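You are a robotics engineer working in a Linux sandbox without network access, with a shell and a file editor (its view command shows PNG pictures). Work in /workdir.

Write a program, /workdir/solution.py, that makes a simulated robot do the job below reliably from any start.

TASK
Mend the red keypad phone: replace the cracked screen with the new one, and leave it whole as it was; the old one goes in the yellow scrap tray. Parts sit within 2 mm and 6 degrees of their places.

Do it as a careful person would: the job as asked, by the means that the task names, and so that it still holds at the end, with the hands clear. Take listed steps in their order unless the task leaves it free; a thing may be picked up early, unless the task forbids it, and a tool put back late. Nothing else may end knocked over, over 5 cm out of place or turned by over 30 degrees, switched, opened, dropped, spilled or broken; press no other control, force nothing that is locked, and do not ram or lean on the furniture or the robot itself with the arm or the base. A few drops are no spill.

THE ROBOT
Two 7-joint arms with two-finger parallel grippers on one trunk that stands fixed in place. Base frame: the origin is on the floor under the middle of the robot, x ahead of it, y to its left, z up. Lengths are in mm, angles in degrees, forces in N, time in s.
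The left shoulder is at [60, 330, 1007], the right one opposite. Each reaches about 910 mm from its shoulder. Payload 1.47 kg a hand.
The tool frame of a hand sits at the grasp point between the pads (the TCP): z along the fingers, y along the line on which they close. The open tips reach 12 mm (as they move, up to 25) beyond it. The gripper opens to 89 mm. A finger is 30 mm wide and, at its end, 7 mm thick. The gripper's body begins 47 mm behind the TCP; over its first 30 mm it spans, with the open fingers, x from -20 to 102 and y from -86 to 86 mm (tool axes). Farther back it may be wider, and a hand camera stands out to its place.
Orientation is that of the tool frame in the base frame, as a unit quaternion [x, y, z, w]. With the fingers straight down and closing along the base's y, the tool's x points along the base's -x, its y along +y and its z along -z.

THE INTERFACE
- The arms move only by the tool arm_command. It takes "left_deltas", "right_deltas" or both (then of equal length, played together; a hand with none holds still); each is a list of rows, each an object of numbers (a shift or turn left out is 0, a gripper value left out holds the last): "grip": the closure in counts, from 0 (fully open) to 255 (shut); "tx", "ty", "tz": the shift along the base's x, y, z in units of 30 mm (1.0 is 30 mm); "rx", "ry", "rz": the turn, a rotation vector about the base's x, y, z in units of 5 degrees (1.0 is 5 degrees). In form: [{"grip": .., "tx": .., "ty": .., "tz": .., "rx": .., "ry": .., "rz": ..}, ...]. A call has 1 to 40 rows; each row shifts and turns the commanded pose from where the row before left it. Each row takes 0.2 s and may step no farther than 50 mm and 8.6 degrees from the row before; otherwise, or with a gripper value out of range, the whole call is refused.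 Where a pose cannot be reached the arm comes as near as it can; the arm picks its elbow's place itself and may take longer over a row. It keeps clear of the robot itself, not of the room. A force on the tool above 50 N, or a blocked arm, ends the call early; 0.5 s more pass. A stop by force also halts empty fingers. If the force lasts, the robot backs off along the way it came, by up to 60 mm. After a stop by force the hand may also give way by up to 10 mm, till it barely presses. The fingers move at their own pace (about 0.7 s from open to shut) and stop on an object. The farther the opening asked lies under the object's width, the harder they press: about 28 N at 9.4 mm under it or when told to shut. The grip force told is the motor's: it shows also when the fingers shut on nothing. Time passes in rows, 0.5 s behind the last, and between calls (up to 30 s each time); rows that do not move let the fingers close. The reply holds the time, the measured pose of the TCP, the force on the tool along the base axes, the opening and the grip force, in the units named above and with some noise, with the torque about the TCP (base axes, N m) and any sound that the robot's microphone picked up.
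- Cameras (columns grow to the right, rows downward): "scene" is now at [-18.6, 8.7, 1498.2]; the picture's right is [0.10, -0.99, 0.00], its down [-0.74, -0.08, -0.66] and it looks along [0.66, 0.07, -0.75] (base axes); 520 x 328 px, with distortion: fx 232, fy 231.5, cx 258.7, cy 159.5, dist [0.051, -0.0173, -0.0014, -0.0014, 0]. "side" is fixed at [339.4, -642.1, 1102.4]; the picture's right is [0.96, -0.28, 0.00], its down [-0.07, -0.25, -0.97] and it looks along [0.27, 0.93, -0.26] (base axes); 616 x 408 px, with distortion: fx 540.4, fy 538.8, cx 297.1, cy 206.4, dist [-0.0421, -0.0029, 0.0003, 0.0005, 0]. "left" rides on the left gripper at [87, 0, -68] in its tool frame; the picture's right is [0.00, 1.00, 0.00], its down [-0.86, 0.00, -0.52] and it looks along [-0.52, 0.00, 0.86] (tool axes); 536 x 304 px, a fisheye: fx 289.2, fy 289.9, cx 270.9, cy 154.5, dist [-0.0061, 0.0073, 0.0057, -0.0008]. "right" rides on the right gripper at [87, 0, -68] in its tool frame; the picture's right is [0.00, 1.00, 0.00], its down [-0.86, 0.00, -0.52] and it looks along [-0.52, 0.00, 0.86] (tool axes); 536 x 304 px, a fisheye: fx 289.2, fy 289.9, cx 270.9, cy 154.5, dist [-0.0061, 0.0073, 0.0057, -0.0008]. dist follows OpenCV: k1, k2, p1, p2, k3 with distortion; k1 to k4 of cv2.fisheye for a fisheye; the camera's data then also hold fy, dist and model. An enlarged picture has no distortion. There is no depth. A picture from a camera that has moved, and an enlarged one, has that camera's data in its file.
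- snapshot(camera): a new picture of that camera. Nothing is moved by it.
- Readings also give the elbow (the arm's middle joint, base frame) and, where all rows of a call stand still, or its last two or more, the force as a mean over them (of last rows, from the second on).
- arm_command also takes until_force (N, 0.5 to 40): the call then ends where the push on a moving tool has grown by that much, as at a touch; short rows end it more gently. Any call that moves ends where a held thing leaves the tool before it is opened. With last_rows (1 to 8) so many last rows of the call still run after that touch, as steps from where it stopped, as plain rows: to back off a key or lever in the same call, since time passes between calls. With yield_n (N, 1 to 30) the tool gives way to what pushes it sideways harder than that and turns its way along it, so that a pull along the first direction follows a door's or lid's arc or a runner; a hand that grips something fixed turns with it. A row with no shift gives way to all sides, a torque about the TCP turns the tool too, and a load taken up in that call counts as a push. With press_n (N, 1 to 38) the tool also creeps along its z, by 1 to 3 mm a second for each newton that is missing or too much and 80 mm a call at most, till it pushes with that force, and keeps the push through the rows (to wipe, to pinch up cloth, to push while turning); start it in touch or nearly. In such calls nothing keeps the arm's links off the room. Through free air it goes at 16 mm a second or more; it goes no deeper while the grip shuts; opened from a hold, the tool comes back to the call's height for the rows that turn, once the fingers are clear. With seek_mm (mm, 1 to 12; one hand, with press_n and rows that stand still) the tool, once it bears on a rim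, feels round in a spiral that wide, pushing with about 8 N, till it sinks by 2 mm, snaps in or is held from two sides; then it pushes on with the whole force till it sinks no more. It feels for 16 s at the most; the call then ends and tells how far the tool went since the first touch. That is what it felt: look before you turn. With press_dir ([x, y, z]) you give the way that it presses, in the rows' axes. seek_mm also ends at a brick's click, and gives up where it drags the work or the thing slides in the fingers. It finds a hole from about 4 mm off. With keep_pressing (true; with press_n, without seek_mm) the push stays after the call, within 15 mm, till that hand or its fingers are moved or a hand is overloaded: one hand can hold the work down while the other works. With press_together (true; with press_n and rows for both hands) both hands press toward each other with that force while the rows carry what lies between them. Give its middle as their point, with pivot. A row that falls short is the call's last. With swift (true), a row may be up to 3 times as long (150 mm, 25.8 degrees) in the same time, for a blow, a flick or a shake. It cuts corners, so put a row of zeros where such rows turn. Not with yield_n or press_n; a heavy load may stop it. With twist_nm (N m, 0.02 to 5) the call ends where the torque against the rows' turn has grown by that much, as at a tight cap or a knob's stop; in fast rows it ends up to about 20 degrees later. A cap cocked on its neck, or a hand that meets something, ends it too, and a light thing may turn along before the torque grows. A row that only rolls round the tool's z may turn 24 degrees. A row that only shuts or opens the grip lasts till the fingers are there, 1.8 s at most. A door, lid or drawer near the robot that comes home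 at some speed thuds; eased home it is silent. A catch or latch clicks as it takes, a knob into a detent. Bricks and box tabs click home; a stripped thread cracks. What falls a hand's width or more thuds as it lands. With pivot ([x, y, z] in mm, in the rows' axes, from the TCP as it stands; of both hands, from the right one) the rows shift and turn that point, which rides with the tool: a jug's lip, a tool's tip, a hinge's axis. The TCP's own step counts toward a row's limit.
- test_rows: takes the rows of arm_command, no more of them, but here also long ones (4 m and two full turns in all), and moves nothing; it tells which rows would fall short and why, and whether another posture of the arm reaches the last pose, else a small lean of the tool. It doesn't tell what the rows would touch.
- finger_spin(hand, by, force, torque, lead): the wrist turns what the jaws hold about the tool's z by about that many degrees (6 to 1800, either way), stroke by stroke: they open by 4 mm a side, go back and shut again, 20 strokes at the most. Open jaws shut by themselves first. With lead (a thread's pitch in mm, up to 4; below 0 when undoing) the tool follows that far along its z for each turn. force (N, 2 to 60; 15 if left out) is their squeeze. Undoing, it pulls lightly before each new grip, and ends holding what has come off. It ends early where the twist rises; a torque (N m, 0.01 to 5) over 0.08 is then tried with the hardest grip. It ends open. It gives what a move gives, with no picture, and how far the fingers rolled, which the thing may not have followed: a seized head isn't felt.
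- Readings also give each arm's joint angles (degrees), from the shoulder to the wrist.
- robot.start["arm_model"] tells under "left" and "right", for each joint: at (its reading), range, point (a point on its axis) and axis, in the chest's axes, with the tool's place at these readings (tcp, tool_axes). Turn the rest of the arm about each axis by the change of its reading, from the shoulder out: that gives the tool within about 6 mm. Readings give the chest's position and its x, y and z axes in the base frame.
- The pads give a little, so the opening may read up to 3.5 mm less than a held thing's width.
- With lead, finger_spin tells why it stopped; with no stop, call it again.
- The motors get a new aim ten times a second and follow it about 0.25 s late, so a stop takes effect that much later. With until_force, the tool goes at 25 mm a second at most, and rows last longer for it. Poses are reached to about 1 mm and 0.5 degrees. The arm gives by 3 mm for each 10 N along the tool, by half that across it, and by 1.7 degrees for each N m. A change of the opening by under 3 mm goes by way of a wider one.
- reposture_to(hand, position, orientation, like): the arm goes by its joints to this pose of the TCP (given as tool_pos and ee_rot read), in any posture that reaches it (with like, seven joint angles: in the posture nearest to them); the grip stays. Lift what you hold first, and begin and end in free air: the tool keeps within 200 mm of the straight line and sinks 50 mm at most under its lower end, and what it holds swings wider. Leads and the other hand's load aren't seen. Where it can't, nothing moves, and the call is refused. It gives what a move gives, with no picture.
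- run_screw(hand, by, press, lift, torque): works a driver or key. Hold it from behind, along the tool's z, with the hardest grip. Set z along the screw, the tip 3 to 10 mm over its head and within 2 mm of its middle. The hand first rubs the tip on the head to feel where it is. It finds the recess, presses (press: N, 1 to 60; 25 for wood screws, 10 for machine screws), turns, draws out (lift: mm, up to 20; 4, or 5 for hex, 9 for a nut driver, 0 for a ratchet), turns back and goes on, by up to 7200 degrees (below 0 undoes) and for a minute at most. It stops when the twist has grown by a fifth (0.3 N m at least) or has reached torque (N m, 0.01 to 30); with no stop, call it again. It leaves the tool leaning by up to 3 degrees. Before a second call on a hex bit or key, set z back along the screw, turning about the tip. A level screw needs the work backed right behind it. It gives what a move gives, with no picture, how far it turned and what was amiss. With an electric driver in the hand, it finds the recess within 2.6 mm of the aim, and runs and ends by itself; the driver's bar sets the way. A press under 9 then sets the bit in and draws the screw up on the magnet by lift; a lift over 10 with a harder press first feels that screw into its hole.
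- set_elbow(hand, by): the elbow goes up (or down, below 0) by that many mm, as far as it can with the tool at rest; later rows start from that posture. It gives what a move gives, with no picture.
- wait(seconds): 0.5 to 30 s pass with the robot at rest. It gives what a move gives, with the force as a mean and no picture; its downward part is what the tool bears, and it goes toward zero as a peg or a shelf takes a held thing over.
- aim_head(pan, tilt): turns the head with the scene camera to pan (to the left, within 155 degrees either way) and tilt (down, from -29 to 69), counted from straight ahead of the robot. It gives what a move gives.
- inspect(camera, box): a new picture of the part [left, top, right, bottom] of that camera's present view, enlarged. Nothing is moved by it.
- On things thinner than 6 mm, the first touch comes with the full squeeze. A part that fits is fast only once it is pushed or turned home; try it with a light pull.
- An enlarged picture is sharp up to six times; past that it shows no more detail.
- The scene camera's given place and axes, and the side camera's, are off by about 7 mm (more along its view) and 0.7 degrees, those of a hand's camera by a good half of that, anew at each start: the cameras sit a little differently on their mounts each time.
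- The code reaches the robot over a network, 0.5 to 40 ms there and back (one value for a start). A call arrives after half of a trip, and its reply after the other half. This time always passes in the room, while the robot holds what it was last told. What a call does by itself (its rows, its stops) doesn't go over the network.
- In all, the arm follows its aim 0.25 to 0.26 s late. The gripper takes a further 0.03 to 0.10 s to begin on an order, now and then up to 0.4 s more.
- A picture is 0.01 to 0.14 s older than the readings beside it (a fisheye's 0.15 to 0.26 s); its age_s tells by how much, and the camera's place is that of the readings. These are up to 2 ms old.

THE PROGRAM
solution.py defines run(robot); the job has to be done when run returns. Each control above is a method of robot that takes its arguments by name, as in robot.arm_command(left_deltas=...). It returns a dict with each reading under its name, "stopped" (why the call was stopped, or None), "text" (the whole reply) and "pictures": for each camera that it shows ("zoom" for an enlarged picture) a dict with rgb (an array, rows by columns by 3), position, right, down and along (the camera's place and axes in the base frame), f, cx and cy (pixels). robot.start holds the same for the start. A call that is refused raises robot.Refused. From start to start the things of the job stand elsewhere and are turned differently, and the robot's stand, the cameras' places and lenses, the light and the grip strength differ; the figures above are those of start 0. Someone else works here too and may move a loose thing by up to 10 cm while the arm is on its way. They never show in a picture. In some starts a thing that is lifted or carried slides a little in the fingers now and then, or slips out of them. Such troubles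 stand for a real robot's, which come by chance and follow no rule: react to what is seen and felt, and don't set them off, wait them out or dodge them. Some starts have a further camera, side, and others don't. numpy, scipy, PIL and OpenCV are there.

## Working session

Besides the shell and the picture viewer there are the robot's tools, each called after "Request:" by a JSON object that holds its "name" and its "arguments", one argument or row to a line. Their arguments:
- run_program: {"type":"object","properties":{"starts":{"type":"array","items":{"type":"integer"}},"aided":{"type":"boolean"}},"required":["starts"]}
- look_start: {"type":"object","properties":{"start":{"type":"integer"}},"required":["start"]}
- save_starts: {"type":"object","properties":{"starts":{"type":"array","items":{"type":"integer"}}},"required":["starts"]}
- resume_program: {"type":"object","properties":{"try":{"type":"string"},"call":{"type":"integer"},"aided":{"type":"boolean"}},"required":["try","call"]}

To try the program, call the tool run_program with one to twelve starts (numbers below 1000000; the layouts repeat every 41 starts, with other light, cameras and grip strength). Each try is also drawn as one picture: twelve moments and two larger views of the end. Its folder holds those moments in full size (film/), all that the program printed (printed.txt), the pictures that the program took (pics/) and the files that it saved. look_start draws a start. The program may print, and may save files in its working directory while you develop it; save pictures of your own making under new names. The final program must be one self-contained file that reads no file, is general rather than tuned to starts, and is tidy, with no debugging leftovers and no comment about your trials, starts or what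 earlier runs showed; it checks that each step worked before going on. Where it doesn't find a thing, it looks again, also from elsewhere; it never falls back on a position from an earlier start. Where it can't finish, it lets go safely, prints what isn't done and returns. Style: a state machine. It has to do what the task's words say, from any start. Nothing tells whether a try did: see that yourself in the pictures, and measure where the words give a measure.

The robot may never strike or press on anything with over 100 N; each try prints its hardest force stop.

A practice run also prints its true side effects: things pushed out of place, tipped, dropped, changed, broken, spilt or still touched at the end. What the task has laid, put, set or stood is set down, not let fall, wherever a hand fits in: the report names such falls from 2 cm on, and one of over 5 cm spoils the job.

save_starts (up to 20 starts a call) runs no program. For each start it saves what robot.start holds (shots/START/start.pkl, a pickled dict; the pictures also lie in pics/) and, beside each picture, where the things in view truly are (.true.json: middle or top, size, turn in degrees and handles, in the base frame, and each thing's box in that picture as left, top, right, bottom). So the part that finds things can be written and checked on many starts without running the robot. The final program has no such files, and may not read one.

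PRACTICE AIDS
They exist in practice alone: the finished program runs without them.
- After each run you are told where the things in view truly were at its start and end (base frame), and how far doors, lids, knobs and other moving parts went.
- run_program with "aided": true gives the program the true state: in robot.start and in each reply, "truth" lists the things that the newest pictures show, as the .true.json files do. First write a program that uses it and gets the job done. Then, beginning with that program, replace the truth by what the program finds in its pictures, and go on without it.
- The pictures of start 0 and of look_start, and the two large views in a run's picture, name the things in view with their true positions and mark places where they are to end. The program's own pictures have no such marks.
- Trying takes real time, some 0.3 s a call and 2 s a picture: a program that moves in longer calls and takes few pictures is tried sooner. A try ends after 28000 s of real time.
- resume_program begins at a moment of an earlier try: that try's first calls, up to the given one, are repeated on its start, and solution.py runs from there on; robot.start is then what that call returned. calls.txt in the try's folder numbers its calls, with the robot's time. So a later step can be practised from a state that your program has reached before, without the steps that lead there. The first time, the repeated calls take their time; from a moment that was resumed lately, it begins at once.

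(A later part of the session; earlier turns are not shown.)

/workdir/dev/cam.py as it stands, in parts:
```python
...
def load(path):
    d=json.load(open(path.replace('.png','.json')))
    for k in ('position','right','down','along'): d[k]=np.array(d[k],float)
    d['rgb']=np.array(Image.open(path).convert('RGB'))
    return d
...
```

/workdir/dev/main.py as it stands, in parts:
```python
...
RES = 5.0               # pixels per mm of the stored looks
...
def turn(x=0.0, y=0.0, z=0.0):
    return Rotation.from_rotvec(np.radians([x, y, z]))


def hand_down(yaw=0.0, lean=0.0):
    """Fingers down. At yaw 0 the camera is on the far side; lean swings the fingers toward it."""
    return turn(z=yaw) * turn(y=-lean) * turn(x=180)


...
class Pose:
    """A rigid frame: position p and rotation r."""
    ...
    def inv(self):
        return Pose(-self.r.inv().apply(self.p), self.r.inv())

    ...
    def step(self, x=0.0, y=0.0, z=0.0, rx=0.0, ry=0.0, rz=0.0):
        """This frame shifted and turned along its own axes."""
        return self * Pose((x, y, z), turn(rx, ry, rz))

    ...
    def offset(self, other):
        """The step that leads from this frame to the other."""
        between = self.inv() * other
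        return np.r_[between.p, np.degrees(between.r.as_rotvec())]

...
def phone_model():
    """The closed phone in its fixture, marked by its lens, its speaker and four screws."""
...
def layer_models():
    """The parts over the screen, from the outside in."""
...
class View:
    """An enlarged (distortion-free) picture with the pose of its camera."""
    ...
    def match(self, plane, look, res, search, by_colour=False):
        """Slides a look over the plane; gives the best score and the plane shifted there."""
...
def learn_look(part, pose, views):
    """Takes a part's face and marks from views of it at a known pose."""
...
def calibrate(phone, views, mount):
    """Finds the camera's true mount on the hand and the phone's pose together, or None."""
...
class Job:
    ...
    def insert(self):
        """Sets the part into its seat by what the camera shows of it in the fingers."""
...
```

```bash
cd /workdir; sed -n 520,1000p dev/main.py
```

```text
    @property
    def seat(self):
        return self.phone.pose.step(*self.part.seat)

    # ----- states: getting ready

    def find_phone(self):
        """Clears the right arm away and looks for the phone with the head."""
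        idle = Arm(self.robot, "right")
        idle.move(Pose((380, -330, 1100), idle.pose.r))
        guesses = [Pose((650, 200, BENCH_GUESS), turn(z=yaw)) for yaw in range(-90, 90, 10)]
        height, width = self.robot.start["pictures"]["scene"]["rgb"].shape[:2]
        box = [width // 4, height // 6, 3 * width // 4, 5 * height // 6]
        for pan, hand_y in ((16, None), (16, 330), (0, 330), (32, 30)):
            if hand_y is not None:
                self.arm.move(Pose((330, hand_y, 1100), self.arm.aim.r))
            self.robot.aim_head(pan=pan, tilt=47)
            picture = self.robot.inspect(camera="scene", box=box)["pictures"]["zoom"]
            score, pose = scan(View(picture, camera_pose(picture)), self.phone, guesses, 400, 0.4)[0]
            if score > 0.55:
                self.phone.pose = pose
                return self.measure_phone
        raise GiveUp("the phone is not to be seen")

    def measure_phone(self):
        """Looks at the phone from several sides, which also calibrates the hand camera."""
        arm, phone = self.arm, self.phone
        x, y, z = phone.pose.p
        arm.move(Pose((min(x - 100, 470), y - 20, z + 290), arm.aim.r))
        arm.take_posture(Pose((x - 90, y, z + 210), hand_down()))
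        for _ in range(3):
            arm.move(arm.facing(phone.pose.raised(phone.face_z).p, hand_down(0, 15), 260))
            view = arm.picture(outline(phone.pose, (240, 200), phone.face_z))
            guesses = [phone.pose.step(rz=yaw) for yaw in range(-12, 13, 3)]
            phone.pose = scan(view, phone, guesses, 60)[0][1]
            views = []
            for yaw, lean in ((0, -8), (70, 8), (0, 22), (-45, 0), (-90, 15)):
                arm.move(arm.facing(phone.pose.raised(30).p, hand_down(yaw, lean), 200))
                views.append(arm.picture(outline(phone.pose, (130, 110), 30)))
            found = calibrate(phone, views, arm.drawn_mount)
            if found:
                arm.mount, phone.pose = found
                print(f"phone found at {np.round(phone.pose.p, 1)}")
                self.survey()
                return self.look
            phone.pose = phone.pose.step(rz=180)
        raise GiveUp("the phone could not be measured")

    # ----- states: one step

    def look(self):
        """Finds the step's part, and either ticks the step off or goes to grasp the part."""
        part = self.part
        if not part.marks:
            return self.learn
        if part.pose is None or not self.locate(part.pose):
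            return self.search
        return self.judge

    def learn(self):
        """Learns the look of the part that has just been laid bare."""
        part = self.part
        part.pose = self.seat
        for lean in (10, 18):
            self.views = [self.view_part(part.pose, 0, -8), *self.view_pair(part.pose, lean)][::-1]
            learn_look(part, part.pose, self.views)
            if len(part.marks) >= 4:
                return self.judge
        raise GiveUp(f"the {part.name} does not show in the phone")

    def search(self):
        """Looks over the whole work area for the part, if need be from other places too."""
        part = self.part
        for x, y in ((0, 0), (-50, -120), (-50, 100), (50, 0)):
            self.survey(x, y)
            middle = self.phone.pose.step(*self.AREA_MIDDLE)
            guesses = [middle.step(z=z, rz=yaw) for z, yaw in product((2, 25), range(0, 360, 10))]
            tried = []
            for _, pose in scan(self.overview, part, guesses, 330, 0.6):
                if len(tried) < 3 and self.in_area(pose) and not any(
                        np.all(np.abs(pose.offset(other)[[0, 1, 5]]) < (25, 25, 45)) for other in tried):
                    tried.append(pose)
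                    if self.locate(pose):
                        return self.judge
        raise GiveUp(f"the {part.name} is not to be seen")

    def judge(self):
        """Goes on to the next step if the part lies where this one wants it."""
        if self.has_arrived():
            print(f"{self.part.name}: {'on' if self.goal == 'bench' else 'in'} the {self.goal}")
            self.failed_grips = []
            self.done += 1
            return self.look if self.done < len(self.steps) else self.finish
        self.tries[self.done] += 1
        if self.tries[self.done] > MOST_TRIES:
            raise GiveUp(f"the {self.part.name} could not be brought to the {self.goal}")
        return self.grasp

    def grasp(self):
        """Closes the fingers on the part, after a last look from just above it and at it."""
        arm, part = self.arm, self.part
        grip = self.choose_grip()
        arm.set_opening(grip.opening)
        self.travel(part.pose.step(z=part.size[2] + 25) * grip.tool)
        pose = fit(part, part.pose, [*self.views, self.part_picture(part.pose)], 5)
        if pose is None:
            print(f"{part.name}: no longer where it was")
            return self.look
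        part.pose = pose
        goal = pose * grip.tool
        near = pose.step(z=part.size[2] + 3) * grip.tool
        if arm.move(near, 4.0, until_force=TOUCH + 1):
            arm.align(near)
            arm.move(pose.step(z=(pose.inv() * near).p[2] - (pose.inv() * arm.pose).p[2])
                     * grip.tool, 1.0, until_force=TOUCH)
        still_there = fit(part, pose, [self.part_picture(pose)], 4, (1,) * 6)
        if still_there is None or np.abs(pose.offset(still_there)[:2]).max() > 2.5:
            print(f"{part.name}: no longer where it was")
        elif (pose.inv() * arm.pose).p[2] - (pose.inv() * goal).p[2] > 2.5:
            print(f"{part.name}: the fingers found no room")
            self.failed_grips.append(grip)
        else:
            arm.set_opening(grip.width - SQUEEZE)
            if arm.holds(grip.width):
                self.grip, self.held = grip, grip.tool.inv()
                return self.lift
            print(f"{part.name}: the fingers did not take hold")
            self.failed_grips.append(grip)
            arm.set_opening(grip.opening)
        arm.rise(30)
        return self.look

    def lift(self):
        """Draws the part straight up, which also opens a snap fit, and turns it level."""
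        arm = self.arm
        self.part.latched = False
        arm.rise(max(12, self.carry_height() - self.lowest_point()), 2.5)
        if not self.check_hold():
            return self.recover
        if self.goal == "tray":
            return self.scrap
        if self.goal == "phone" and self.grip is self.part.grips[0]:
            return self.insert
        return self.set_down

    def set_down(self):
        """Lays the part on a free spot of the bench."""
        arm = self.arm
        for _ in range(3):
            spot = self.free_spot()
            if not self.carry(spot):
                return self.recover
            if self.lower_to(self.bench):
                break
            self.mark_taken(self.bare, spot, self.part.size)
            arm.rise(self.carry_height() - self.lowest_point())
        return self.release

    def scrap(self):
        """Lays the part in the tray, which it keeps in sight on the way."""
        arm, tray = self.arm, self.tray
        if tray.pose is None:
            return self.set_down
        for _ in range(4):
            if not self.carry(self.tray_spot()):
                return self.recover
            before = tray.pose
            view = arm.picture(outline(before, (260, 260), TRAY_RIM))
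            if not self.find_tray(view, before, 110):
                break
            if np.abs(before.offset(tray.pose)[:2]).max() < 8:
                if self.lower_to(self.bench + TRAY_FLOOR):
                    return self.release
                arm.rise(self.carry_height() - self.lowest_point())
        tray.pose = None
        return self.set_down

    def insert(self):
        """Sets the part into its seat by what the camera shows of it in the fingers."""
        arm, part, seat = self.arm, self.part, self.seat
        if not self.carry(seat):
            return self.recover
        for _ in range(4):
            if not self.held_well():
                print(f"{part.name}: sits askew in the fingers")
                break
            goal = seat * self.held.inv()
            arm.align(goal.raised(part.lead))
            arm.feel_down(arm.pose.p[2] - goal.p[2] + 1.5)
            if arm.pose.p[2] - goal.p[2] > 0.7:
                arm.feel_down(arm.pose.p[2] - goal.p[2] + 2.5, 2 * TOUCH if part.snaps else TOUCH)
            if not self.check_hold():
                return self.recover
            if part.snaps and self.near_seat(part.pose, 3.0):
                part.latched = self.snap_home()
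            if part.latched if part.snaps else self.near_seat(part.pose, 1.3):
                return self.release
            print(f"{part.name}: did not go home")
            arm.rise(max(6, seat.p[2] + part.lead + 3 - self.lowest_point()), 2.5)
            if not self.check_hold():
                return self.recover
        else:
            return self.step_back
        arm.rise(max(0, self.carry_height() - self.lowest_point()))
        return self.set_down

    def step_back(self):
        """A part that won't go home may rest on a displaced one: checks that one again."""
        self.arm.rise(max(0, self.carry_height() - self.lowest_point()))
        state = self.set_down()
        state()
        if self.steps[self.done - 1][1] == "phone":
            self.done -= 1
        return self.look

    def release(self):
        arm = self.arm
        self.part.pose = arm.pose * self.held
        arm.set_opening(self.grip.opening)
        self.grip = self.held = None
        arm.rise(12, 3.0)
        return self.look

    def recover(self):
        """The part has left the fingers: it will lie somewhere under them."""
        print(f"{self.part.name}: slipped out of the fingers")
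        self.part.pose = (self.arm.pose * self.held).level().at_height(self.bench)
        self.grip = self.held = None
        self.arm.rise(20, 5.0)
        return self.look

    def finish(self):
        self.withdraw()
        print("the phone is mended")

    def give_up(self, reason):
        """Lets go safely and tells what is left to do."""
        print(f"giving up: {reason}")
        for part, goal in self.steps[self.done:]:
            print(f"not done: {part.name} to the {goal}")
        try:
            if self.grip:
                self.arm.feel_down(self.lowest_point() - self.bench + 5, stride=2.0)
                self.release()
            self.withdraw()
        except self.robot.Refused as refusal:
            print(f"the hand could not be withdrawn: {refusal}")

    # ----- looking

    @staticmethod
    def along_ray(view, pose, dz):
        """The pose slid up by dz along the line of sight."""
        ray = view.camera.p - pose.p
        return Pose(pose.p + ray * dz / ray[2], pose.r)

    def in_area(self, pose):
        local = self.phone.pose.inv().apply(pose.p)[:2] - self.AREA_MIDDLE
        return np.all(np.abs(local) < np.divide(self.AREA, 2) + 15)

    def survey(self, x=0, y=0):
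        """Takes a view of the whole work area; notes the free bench and the tray."""
        arm = self.arm
        middle = self.phone.pose.step(*self.AREA_MIDDLE)
        self.travel(arm.facing(middle.step(x, y).p, hand_down(0, 20), 470))
        self.overview = arm.picture(outline(middle, self.AREA))
        self.bare = bare_bench(self.overview.flatten(middle, self.AREA, 1.0))
        self.find_tray(self.overview, middle, 330)

    def find_tray(self, view, around, search):
        guesses = [around.level().at_height(self.bench).step(rz=yaw) for yaw in range(0, 90, 6)]
        score, pose = scan(view, self.tray, guesses, search, 0.5)[0]
        self.tray.pose = pose if score > 0.55 else None
        return self.tray.pose is not None

    def part_picture(self, pose, margin=16):
        return self.arm.picture(outline(pose, np.add(self.part.size[:2], margin), self.part.face_z))

    def view_part(self, pose, aside, lean, margin=16):
        middle = pose.apply([0, 0, self.part.face_z])
        self.travel(self.arm.facing(middle + (0, aside, 0), hand_down(0, lean), 180))
        return self.part_picture(pose, margin)

    def side_steps(self, pose):
        """Two sideways shifts for a pair of views, kept toward the phone's line."""
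        inward = np.clip(0.4 * (self.phone.pose.p[1] - pose.p[1]), -38, 38)
        return sorted((inward - 38, inward + 38), key=abs)

    def view_pair(self, pose, lean):
        return [self.view_part(pose, aside, lean) for aside in self.side_steps(pose)[::-1]]

    def locate(self, rough):
        """Measures the part's pose from two views, if it lies near the rough one."""
        part = self.part
        first, second = self.side_steps(rough)
        view = self.view_part(rough, first, 10, 60)
        tilts = [(0, 0)] + [(17 * np.cos(a), 17 * np.sin(a)) for a in np.arange(8) * np.pi / 4]
        heights = {rough.p[2]} | {self.bench + z for z in (2, 14, 26, 38)}
        guesses = [self.along_ray(view, rough.level(), z - rough.p[2]).step(rz=yaw)
                   for z, yaw in product(heights, range(-30, 31, 6))]
        pose = scan(view, part, guesses, 35)[0][1]
        guesses = [self.along_ray(view, pose, dz).step(rx=rx, ry=ry).step(rz=yaw)
                   for (rx, ry), yaw, dz in product(tilts, (-4, 0, 4), (-6, 0, 6))]
        pose = fit(part, scan(view, part, guesses, 6, 1.5)[0][1], [view], 4, (8,) * 6)
        if pose is None:
            return False
        self.views = [view, self.view_part(pose, second, 10, 30)]
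        pose = fit(part, pose, self.views, 10)
        if pose is not None:
            part.pose = pose
        return pose is not None

    def near_seat(self, pose, gap):
        """Whether no corner of the part is more than gap over its place, nor much beside it."""
        size = self.part.size
        errors = np.abs(outline(pose, size) - outline(self.seat, size))
        return errors[:, :2].max() < 1.8 and errors[:, 2].max() < gap

    def has_arrived(self):
        part = self.part
        if self.goal == "phone":
            return part.latched if part.snaps else self.near_seat(part.pose, 1.2)
        corners = outline(part.pose, part.size)
        if self.goal == "bench":
            local = np.abs(self.phone.pose.inv().apply(corners))
            beside = (local[:, :2].min(axis=0) > np.divide(FIXTURE, 2)).any()
            return beside and corners[:, 2].max() < self.bench + 4
        if self.tray.pose is None or corners[:, 2].min() < self.bench + TRAY_FLOOR + 4:
            views = self.views
            self.survey()
            self.views = views
        if self.tray.pose is None:
            raise GiveUp("the scrap tray is not to be seen")
        local = self.tray.pose.inv().apply(corners)
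        return np.abs(local[:, :2]).max() < TRAY_INSIDE / 2 + 4 and local[:, 2].max() < TRAY_RIM

    # ----- handling

    def travel(self, goal):
        """Moves the empty hand, over everything that lies on the bench."""
        arm = self.arm
        if arm.width > 60 and goal.p[2] > self.bench + 110:
            arm.set_opening(arm.width)
        safe = self.bench + 85
        if arm.aim.p[2] < safe:
            arm.move(arm.aim.at_height(safe), 15.0)
        if goal.p[2] < safe:
            arm.move(goal.at_height(safe))
            arm.move(goal, 10.0)
        else:
            arm.move(goal)

    def withdraw(self):
        arm = self.arm
        arm.rise(40)
        if self.phone.pose is not None:
            arm.move(Pose(self.phone.pose.p + (-150, 0, 260), arm.aim.r))

    def choose_grip(self):
        """The first grip that suits how the part lies and has failed least."""
        part = self.part

        def cost(choice):
            rank, grip = choice
            tool = part.pose * grip.tool
            slope = abs(tool.r.apply([0, 1, 0])[2])
            lowest = outline(tool.step(z=tip_reach(grip.width)), (30, grip.width))[:, 2].min()
            return (0.1 * rank + 0.4 * self.failed_grips.count(grip) + (slope > 0.2)
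                    + 3 * (abs(tool.yaw) > 135) + 3 * (lowest < self.bench - 1))

        grips = [*part.grips, *(grip.reversed() for grip in part.grips)]
        for _, grip in sorted(enumerate(grips), key=cost):
            if self.arm.can_reach(part.pose * grip.tool):
                return grip
        raise GiveUp(f"the {part.name} lies out of reach")

    def lowest_point(self):
        return outline(self.arm.pose * self.held, self.part.size)[:, 2].min()

    def carry_height(self):
        """Low, but over the tray's rim and over all that is in the phone or in the way."""
        tops = [outline(part.pose, part.size, part.size[2])[:, 2].max()
                for part in self.parts if part is not self.part and part.pose is not None]
        below = [part for part in self.parts[self.parts.index(self.part) + 1:]]
        tops += [self.bench + part.seat[2] + part.size[2] for part in below]
        return max(self.bench + TRAY_RIM + 1, *tops) + CLEARANCE

    def check_hold(self):
        """Measures how the part sits in the fingers now; False if it is gone."""
        arm, part = self.arm, self.part
        if not arm.holds(self.grip.width):
            return False
        view = self.part_picture(arm.pose * self.held, 24)
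        if not arm.holds(self.grip.width):
            return False
        axes = np.abs(self.held.r.as_matrix().T)
        slack = np.r_[axes @ (10, 0.3, 10), axes @ (0.3, 10, 0.3)]
        pose = fit(part, view.hand * self.held, [view], 6, slack)
        if pose is None:
            pivot = view.hand.step(z=tip_reach(self.grip.width) - 3)
            guesses = [pivot.step(z=dz, ry=angle) * pivot.inv() * view.hand * self.held
                       for dz, angle in product((-3, 0, 3, 6), range(-36, 37, 6))]
            pose = fit(part, scan(view, part, guesses, 20, 1.5)[0][1], [view], 4, slack)
        self.hold_known = pose is not None
        if self.hold_known:
            self.held = view.hand.inv() * pose
        part.pose = view.hand * self.held
        return True

    def held_well(self):
        """Whether the fingers will clear the phone when the part is in its seat."""
        error = np.abs(self.grip.tool.offset(self.held.inv()))
        return self.hold_known and error[4] < 4 and error[0] < (6 if self.part.snaps else 2.5)

    def carry(self, place):
        """Brings the part over a place, level; False if it is lost on the way."""
        arm = self.arm
        goal = place.at_height(self.carry_height()) * self.held.inv()
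        if abs(goal.yaw) > 130:
            goal = place.at_height(self.carry_height()).step(
                rz=np.clip(goal.yaw, -130, 130) - goal.yaw) * self.held.inv()
        arm.move(goal, 20.0)
        return self.check_hold()

    def lower_to(self, z):
        """Lowers the part until it rests; False if that is well over the height z."""
        arm = self.arm
        arm.move((arm.aim * self.held).level() * self.held.inv(), 5.0)
        if not arm.feel_down(max(1, self.lowest_point() - z - 5), TOUCH + 1, 4.0):
            arm.feel_down(self.lowest_point() - z + 3)
        return self.lowest_point() - z < 3 or not self.hold_known

    def snap_home(self):
        """Presses the part home and tries it with a light pull."""
        arm = self.arm
        arm.feel_down(12, SNAP_PUSH)
        held_back = not arm.rise(4.5, 0.3, until_force=SNAP_PULL) and "pop" not in arm.text
        if held_back:
            arm.feel_down(6, SNAP_PUSH / 2, 0.5)
        return held_back and arm.holds(self.grip.width)

    def mark_taken(self, bare, pose, size):
        middle = self.phone.pose.step(*self.AREA_MIDDLE)
        corners = middle.inv().apply(outline(pose, size))[:, :2] + np.divide(self.AREA, 2)
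        taken = np.zeros(bare.shape, np.uint8)
        cv2.fillConvexPoly(taken, np.round(corners[:, ::-1]).astype(np.int32), 1)
        bare[taken > 0] = False

    def free_spot(self):
        """The nearest bare spot with room for the part and the fingers, away from the tray."""
        bare = self.bare.copy()
        self.mark_taken(bare, self.phone.pose, FIXTURE)
        if self.tray.pose is not None:
            self.mark_taken(bare, self.tray.pose, self.tray.size)
        for other in self.parts:
            if other is not self.part and other.pose is not None:
                self.mark_taken(bare, other.pose, other.size)
        length, width = self.part.size[:2]
        blocked = cv2.boxFilter(1 - bare.astype(np.float32), -1, (int(width + 48), int(length + 36)),
                                normalize=False, borderType=cv2.BORDER_REPLICATE)
        x, y = np.indices(bare.shape) + np.reshape(
            np.subtract(self.AREA_MIDDLE, np.divide(self.AREA, 2)), (2, 1, 1))
        here = self.phone.pose.inv().apply(self.part.pose.p)
        cost = np.hypot(x - here[0], y - here[1]) + 4 * blocked + 1.5 * np.clip(60 - y, 0, None)
        cost[(x > -15) | (x < -240 + length / 2) | (np.abs(y) > 210)] = np.inf
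        best = np.unravel_index(np.argmin(cost), cost.shape)
        return self.phone.pose.step(x[best], y[best])

    def tray_spot(self):
        """A place over the tray's middle, with the hand turned as little as its reach allows."""
        middle = Pose(self.tray.pose.p, self.phone.pose.r)
        for inward, yaw, tilt in ((0, 0, 0), (8, 25, 0), (12, 50, 0), (12, 50, 8), (14, 50, 16)):
            spot = middle.step(-inward, inward / 2).step(ry=-tilt).step(rz=yaw)
            if self.arm.can_reach(spot.at_height(self.carry_height()) * self.held.inv()):
                return spot
        raise GiveUp("the scrap tray is out of reach")


def run(robot):
    Job(robot).run()
```

```bash
cd /workdir; ls runs/021_start0 runs/021_start0/film; python3 - <<'E'
import pickle,numpy as np
from PIL import Image
R=pickle.load(open('runs/021_start0/rec.pkl','rb'))
print(len(R),[ (i,r['who'],r['rgb'].shape) for i,r in enumerate(R) if i<8 or 56<i<66])
ims=[Image.fromarray(R[i]['rgb']) for i in (0,6,58,59)]
ims=[im.resize((700,int(700*im.height/im.width))) for im in ims]
H=max(im.height for im in ims)
M=Image.new('RGB',(1400,2*H))
for k,im in enumerate(ims): M.paste(im,((k%2)*700,(k//2)*H))
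M.save('m.png')
s=pickle.load(open('shots/0/start.pkl','rb'))
print(s['arm_model'])
print(s['text'][:1500])
E
```

```text
runs/021_start0:
calls.txt
film
film.png
pics
printed.txt
rec.pkl
solution.py

runs/021_start0/film:
00_0s.png
01_24s.png
02_61s.png
03_84s.png
04_107s.png
05_155s.png
06_191s.png
07_264s.png
08_328s.png
09_407s.png
10_560s.png
11_619s.png
125 [(0, 'measure_phone', (536, 536, 3)), (1, 'measure_phone', (536, 536, 3)), (2, 'measure_phone', (536, 536, 3)), (3, 'measure_phone', (536, 536, 3)), (4, 'measure_phone', (536, 536, 3)), (5, 'measure_phone', (536, 536, 3)), (6, 'survey', (536, 536, 3)), (7, 'part_picture', (536, 536, 3)), (57, 'part_picture', (536, 536, 3)), (58, 'part_picture', (536, 536, 3)), (59, 'scrap', (536, 536, 3)), (60, 'part_picture', (536, 536, 3)), (61, 'part_picture', (536, 536, 3)), (62, 'part_picture', (536, 536, 3)), (63, 'survey', (536, 536, 3)), (64, 'part_picture', (536, 536, 3)), (65, 'part_picture', (536, 536, 3))]
{'left': {'at': [20.63, -27.2, -5.36, 129.15, -2.5, 77.96, -163.63], 'range': [[-175.0, 175.0], [-116.0, 118.0], [-175.0, 175.0], [-3.0, 181.0], [-175.0, 175.0], [-95.0, 178.0], [-175.0, 175.0]], 'point': [[60.0, 330.0, 0.0], [60.0, 330.0, 0.0], [-65.3, 377.2, 260.6], [-20.1, 365.4, 284.5], [317.7, 269.6, 288.8], [317.7, 269.6, 288.8], [390.6, 248.2, 191.8]], 'axis': [[0.0, 0.0, -1.0], [0.3524, 0.9359, 0.0], [0.4278, -0.1611, -0.8894], [0.273, 0.9611, -0.0427], [-0.9383, 0.2759, 0.2086], [0.2821, 0.9594, 0.0], [0.0001, 0.0, 1.0]], 'slides': [False, False, False, False, False, False, False], 'tcp': [390.6, 248.2, 42.0], 'tool_axes': [[-1.0, 0.0002, 0.0001], [0.0002, 1.0, 0.0], [-0.0001, 0.0, -1.0]]}, 'right': {'at': [28.55, -1.54, 4.02, 108.57, 0.11, 72.96, -147.45], 'range': [[-175.0, 175.0], [-116.0, 118.0], [-175.0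, 175.0], [-3.0, 181.0], [-175.0, 175.0], [-95.0, 178.0], [-175.0, 175.0]], 'point': [[60.0, -330.0, 0.0], [60.0, -330.0, 0.0], [53.1, -333.8, 292.9], [97.3, -305.5, 294.3], [392.4, -117.0, 268.0], [392.4, -117.0, 268.0], [456.5, -76.2, 171.0]], 'axis': [[0.0, 0.0, 1.0], [-0.478, 0.8784, 0.0], [-0.0236, -0.0128, 0.9996], [-0.5384, 0.8427, -0.0019], [0.806, 0.5143, -0.293], [-0.5379, 0.843, 0.0], [0.0, 0.0, -1.0]], 'slides': [False, False, False, False, False, False, False], 'tcp': [456.5, -76.2, 21.2], 'tool_axes': [[-1.0, 0.0003, 0.0], [0.0002, 1.0, 0.0], [0.0, 0.0, -1.0]]}}
time_s: 0.0
left_tool_pos: [390.8, 248.0, 1049.0]
left_ee_rot: [0.0, 1.0, 0.0, 0.0]
left_contact_force: [0.5, -1.2, -0.6]
left_wrist_torque: [0.02, 0.01, 0.05]
left_width: 89.0
left_gripper_force: 0.0
left_joint angles: [20.6, -27.2, -5.4, 129.2, -2.5, 78.0, -163.6]
left_elbow: [-20.0, 364.5, 1289.2]
right_tool_pos: [456.6, -76.4, 1028.1]
right_ee_rot: [0.0, 1.0, 0.0, 0.0]
right_contact_force: [-0.3, -0.2, -1.4]
right_wrist_torque: [-0.03, 0.02, 0.03]
right_width: 89.0
right_gripper_force: 0.0
right_joint angles: [28.6, -1.5, 4.0, 108.6, 0.1, 73.0, -147.4]
right_elbow: [96.6, -305.8, 1300.4]
chest position: [0.1, -0.0, 1007.1]
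chest axes: [[1.0, -0.0002, 0.0], [0.0002, 1.0, 0.0], [0.0, 0.0, 1.0]]
head pan, tilt: [5.9, 48.4]
```

View /workdir/m.png

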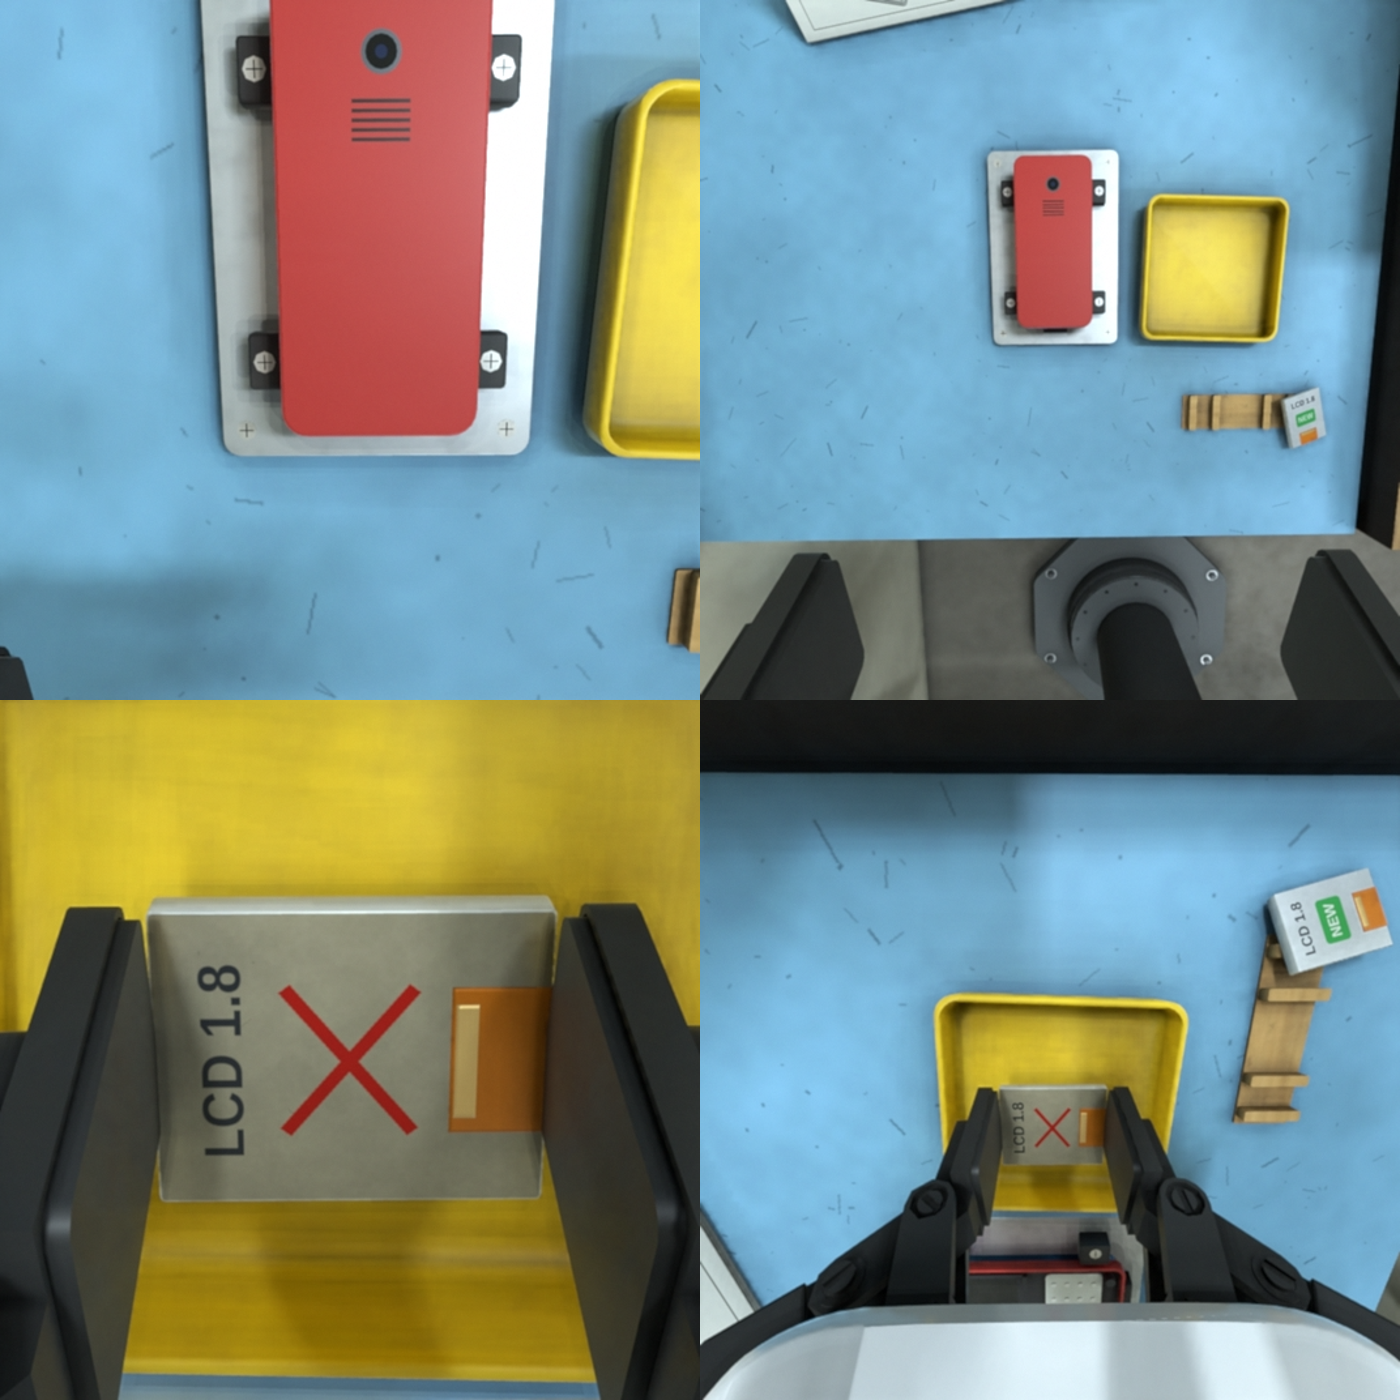

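```bash
cd /workdir; cat > dev/off.py <<'E'
import sys,pickle,numpy as np
sys.path.insert(0,'/workdir/dev')
from main import *
from PIL import Image
np.set_printoptions(precision=2,suppress=True,linewidth=200)
def load(run):
    R=pickle.load(open('/workdir/runs/%s/rec.pkl'%run,'rb')); V=[]
    for r in R:
        hand=Pose(r['hp'],Rotation.from_quat(r['hq'])); m=Pose(r['mp'],Rotation.from_quat(r['mq']))
        L=r['lens']; v=View(dict(rgb=r['rgb'],f=L[0,0],fy=L[1,1],cx=L[0,2],cy=L[1,2]),hand*m,hand); v.who=r['who']; v.rgb=r['rgb']; V.append(v)
    return V
def mont(ims,cols=3,size=460,out='/workdir/m.png'):
    ims=[Image.fromarray(np.clip(i,0,255).astype(np.uint8)) for i in ims]
    ims=[im.resize((int(size*im.width/max(im.size)),int(size*im.height/max(im.size)))) for im in ims]
    M=Image.new('RGB',(cols*size,size*((len(ims)+cols-1)//cols)))
    for k,im in enumerate(ims): M.paste(im,((k%cols)*size,(k//cols)*size))
    M.save(out)
E
python3 - <<'E'
import sys; sys.path.insert(0,'dev')
from off import *
V=load('021_start0')
ph=Pose((699.92,159.84,740.26),turn(z=0.31))
for i in range(24,32): print(i,V[i].hand.p,np.degrees((V[i].hand.r*hand_down().inv()).as_rotvec()))
part=layer_models()[2]; pose=ph.step(*part.seat)
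learn_look(part,pose,[V[30],V[29],V[28]])
for i in range(25,31):
    print(i,[ (round(s,2),pose.step(*m.point).offset(p)[:2]) for m in part.marks[:4] for s,p in [V[i].match(pose.step(*m.point),m.look,RES,4)]])
mont([V[i].rgb for i in range(25,31)])
E
```

```text
24 [545.4 154.5 843.3] [ 0.16 -9.87 -0.1 ]
25 [698.2 156.3 871.9] [ 0.08  8.3  -0.18]
26 [667.6 194.9 866.8] [-0.04 -9.49 -0.26]
27 [666.5 118.4 869.7] [ 0.07 -9.92 -0.09]
28 [698.5 156.8 872.8] [ 0.11  8.14 -0.19]
29 [653.7 195.2 862.2] [ -0.01 -17.84  -0.08]
30 [653.6 118.4 864.1] [ -0.02 -17.83  -0.09]
31 [699.9 159.  825.7] [0.16 0.25 0.18]
25 [(1.0, array([-0.61, -0.05])), (1.0, array([-0.57, -0.01])), (1.0, array([-0.37, -0.06])), (0.94, array([-0.49, -0.06]))]
26 [(1.0, array([ 0.2 , -0.23])), (1.0, array([ 0.23, -0.2 ])), (1.0, array([ 0.24, -0.21])), (0.99, array([ 0.26, -0.21]))]
27 [(1.0, array([-0.38,  0.01])), (1.0, array([-0.38,  0.01])), (1.0, array([-0.37, -0.02])), (0.99, array([-0.39, -0.01]))]
28 [(1.0, array([-0.19, -0.03])), (1.0, array([-0.17, -0.01])), (1.0, array([ 0.03, -0.05])), (0.96, array([-0.07, -0.05]))]
29 [(1.0, array([ 0.33, -0.01])), (1.0, array([0.22, 0.16])), (1.0, array([0.3 , 0.12])), (0.96, array([0.28, 0.11]))]
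30 [(1.0, array([-0.23, -0.03])), (1.0, array([-0.21, -0.02])), (1.0, array([-0.16, -0.06])), (0.99, array([-0.22, -0.04]))]
```

View /workdir/m.png

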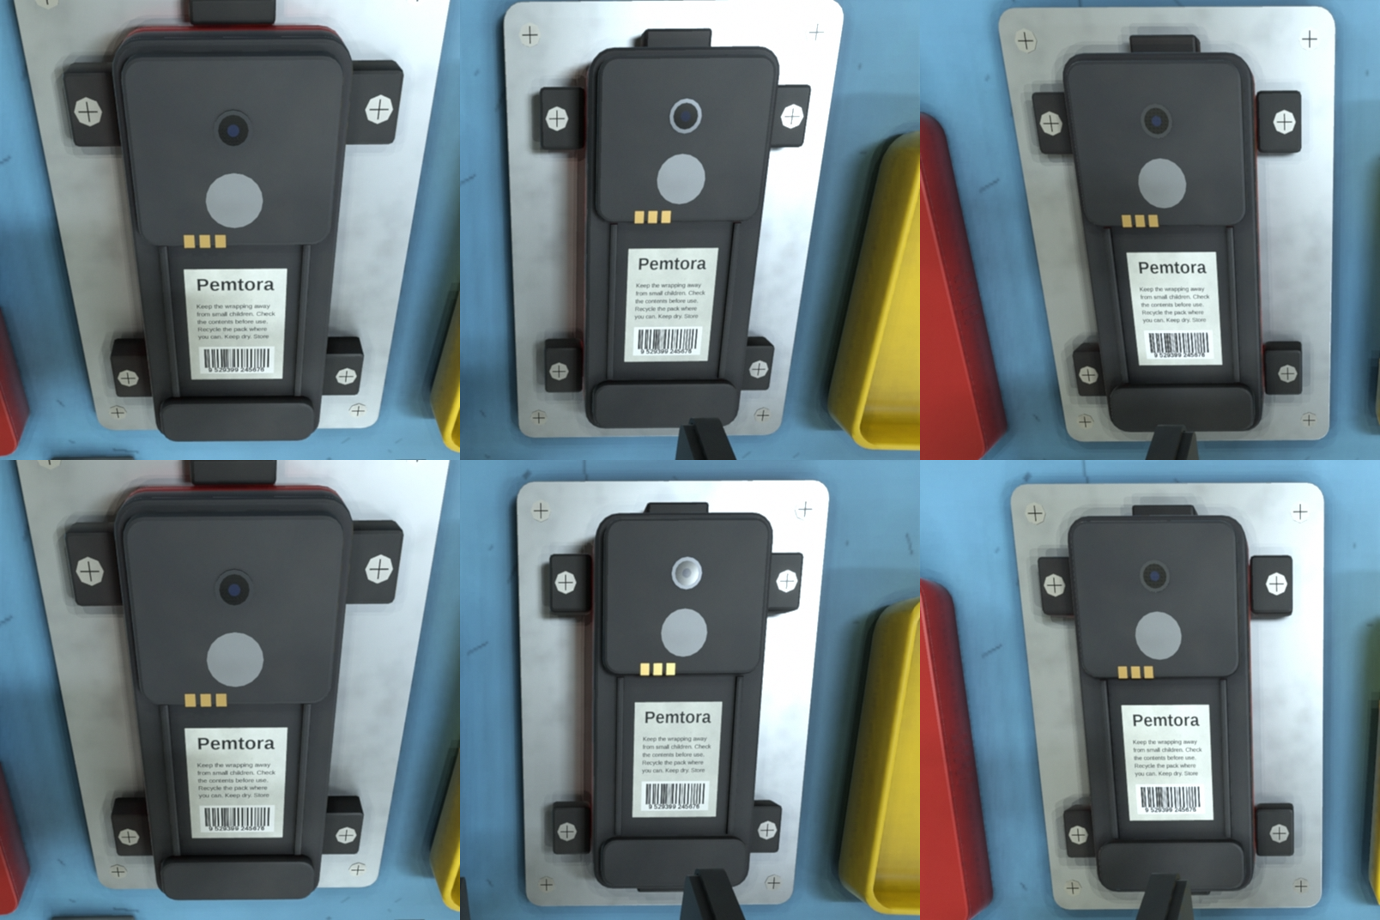

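```bash
cd /workdir; python3 - <<'E'
import sys; sys.path.insert(0,'dev')
from off import *
import json,glob
print(open(glob.glob('shots/0/pics/*scene*.true.json')[0]).read()[:1500])
V=load('021_start0')
drawn=V[0].hand.inv()*V[0].camera
phone=phone_model(); phone.pose=Pose((702.26,157.93,740))
for idx in ([1,2,3,4,5],[1,2,3,4,5,8,9],[1,2,3,4,5,7,8,9,10],[2,5,7,8,9]):
    m,p=calibrate(phone,[V[i] for i in idx],drawn)
    print(idx,drawn.offset(m),p.p,round(p.yaw,2))
    for i in [1,2,3,4,5,7,8,9,10,25,26,27,28,29,30]:
        V[i].camera=V[i].hand*m
        o=[p.step(*k.point).offset(q)[:2] for k in phone.marks[2:] for s,q in [V[i].match(p.step(*k.point),k.look,RES,3)] if s>.7]
        print('  ',i,len(o),np.mean(o,axis=0) if o else '',end='')
    print()
E
```

```text
{"time_s": 0.0, "things": [{"name": "new screen", "centre": [560.0, -54.0, 749.0], "size": [36.0, 44.0, 5.0], "yaw": -73.0, "tilt": 17, "foot_top_z": [740.0, 758.0], "box": [282, 177, 292, 187]}, {"name": "red front shell", "centre": [700.0, 160.0, 760.0], "size": [54.0, 120.0, 11.0], "yaw": -90.0, "tilt": 0, "foot_top_z": [754.0, 765.0]}, {"name": "red battery cover", "centre": [700.0, 160.0, 768.0], "size": [59.0, 125.0, 19.0], "yaw": -90.0, "tilt": 0, "foot_top_z": [759.0, 777.0], "box": [230, 139, 247, 163]}, {"name": "yellow scrap tray", "top": [681.0, 33.0, 744.0], "size": [100.0, 100.0], "yaw": 88.0}, {"name": "kitchen scale", "centre": [600.0, -250.0, 787.0], "size": [170.0, 220.0, 18.0], "yaw": -90.0, "tilt": 0, "foot_top_z": [778.0, 796.0], "box": [315, 150, 365, 196]}, {"name": "kitchen scale tare button", "centre": [514.0, -305.0, 797.0], "handles": [[514.0, -305.0, 799.0]], "moves": "slides", "axis": [0.0, 0.0, -1.0], "now": -0.0, "shut_open": [0.0, 2.0]}, {"name": "yellow scrap tray", "centre":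 [681.0, 33.0, 752.0], "size": [110.0, 110.0, 25.0], "yaw": 88.0, "tilt": 0, "foot_top_z": [740.0, 765.0], "box": [253, 146, 281, 169]}]}
[1, 2, 3, 4, 5] [-3.98  3.28  4.66 -0.04  0.28  0.07] [699.92 159.84 740.26] 0.31
   1 4 [-0.03 -0.03]   2 2 [-0.04  0.17]   3 4 [-0.04  0.04]   4 2 [ 0.04 -0.01]   5 2 [ 0.01 -0.02]   7 3 [0.03 0.15]   8 2 [ 0.25 -0.  ]   9 2 [-0.08 -0.06]   10 3 [ 0.31 -0.32]   25 4 [-0.14 -0.03]   26 4 [ 0.32 -0.  ]   27 4 [-0.34 -0.17]   28 4 [ 0.29 -0.02]   29 4 [0.23 0.3 ]   30 4 [-0.3  -0.22]
[1, 2, 3, 4, 5, 8, 9] [-4.03  3.71  4.61  0.07  0.25  0.33] [699.93 159.86 740.3 ] 0.07
   1 4 [-0.03 -0.06]   2 2 [-0.05  0.16]   3 4 [-0.07  0.05]   4 2 [ 0.01 -0.02]   5 2 [ 0.01 -0.02]   7 3 [0.03 0.1 ]   8 2 [0.07 0.  ]   9 2 [ 0.07 -0.05]   10 3 [ 0.2  -0.22]   25 4 [-0.16 -0.05]   26 4 [ 0.12 -0.02]   27 4 [-0.2  -0.15]   28 4 [ 0.27 -0.03]   29 4 [0.02 0.3 ]   30 4 [-0.16 -0.19]
[1, 2, 3, 4, 5, 7, 8, 9, 10] [-4.56  4.04  4.54  0.15  0.38  0.41] [699.92 159.86 740.31] 0.06
   1 4 [-0.   -0.11]   2 2 [0.02 0.17]   3 4 [-0.05  0.02]   4 2 [-0.03 -0.04]   5 2 [-0.04 -0.03]   7 3 [0.04 0.06]   8 2 [0.07 0.  ]   9 2 [ 0.09 -0.04]   10 3 [ 0.12 -0.13]   25 4 [-0.16 -0.05]   26 4 [ 0.07 -0.05]   27 4 [-0.16 -0.15]   28 4 [ 0.27 -0.03]   29 4 [-0.03  0.26]   30 4 [-0.13 -0.19]
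[2, 5, 7, 8, 9] [-4.1   3.43  4.25 -0.05  0.26  0.35] [699.94 159.89 740.46] 0.06
   1 4 [-0.09 -0.11]   2 2 [-0.07  0.08]   3 4 [-0.21  0.01]   4 2 [-0.05 -0.05]   5 2 [-0.02  0.01]   7 3 [-0.04  0.05]   8 2 [-0.03 -0.04]   9 2 [-0.01 -0.09]   10 3 [ 0.15 -0.25]   25 4 [-0.18 -0.09]   26 4 [ 0.03 -0.09]   27 4 [-0.26 -0.16]   28 4 [ 0.24 -0.07]   29 4 [-0.1   0.23]   30 4 [-0.25 -0.2 ]
```

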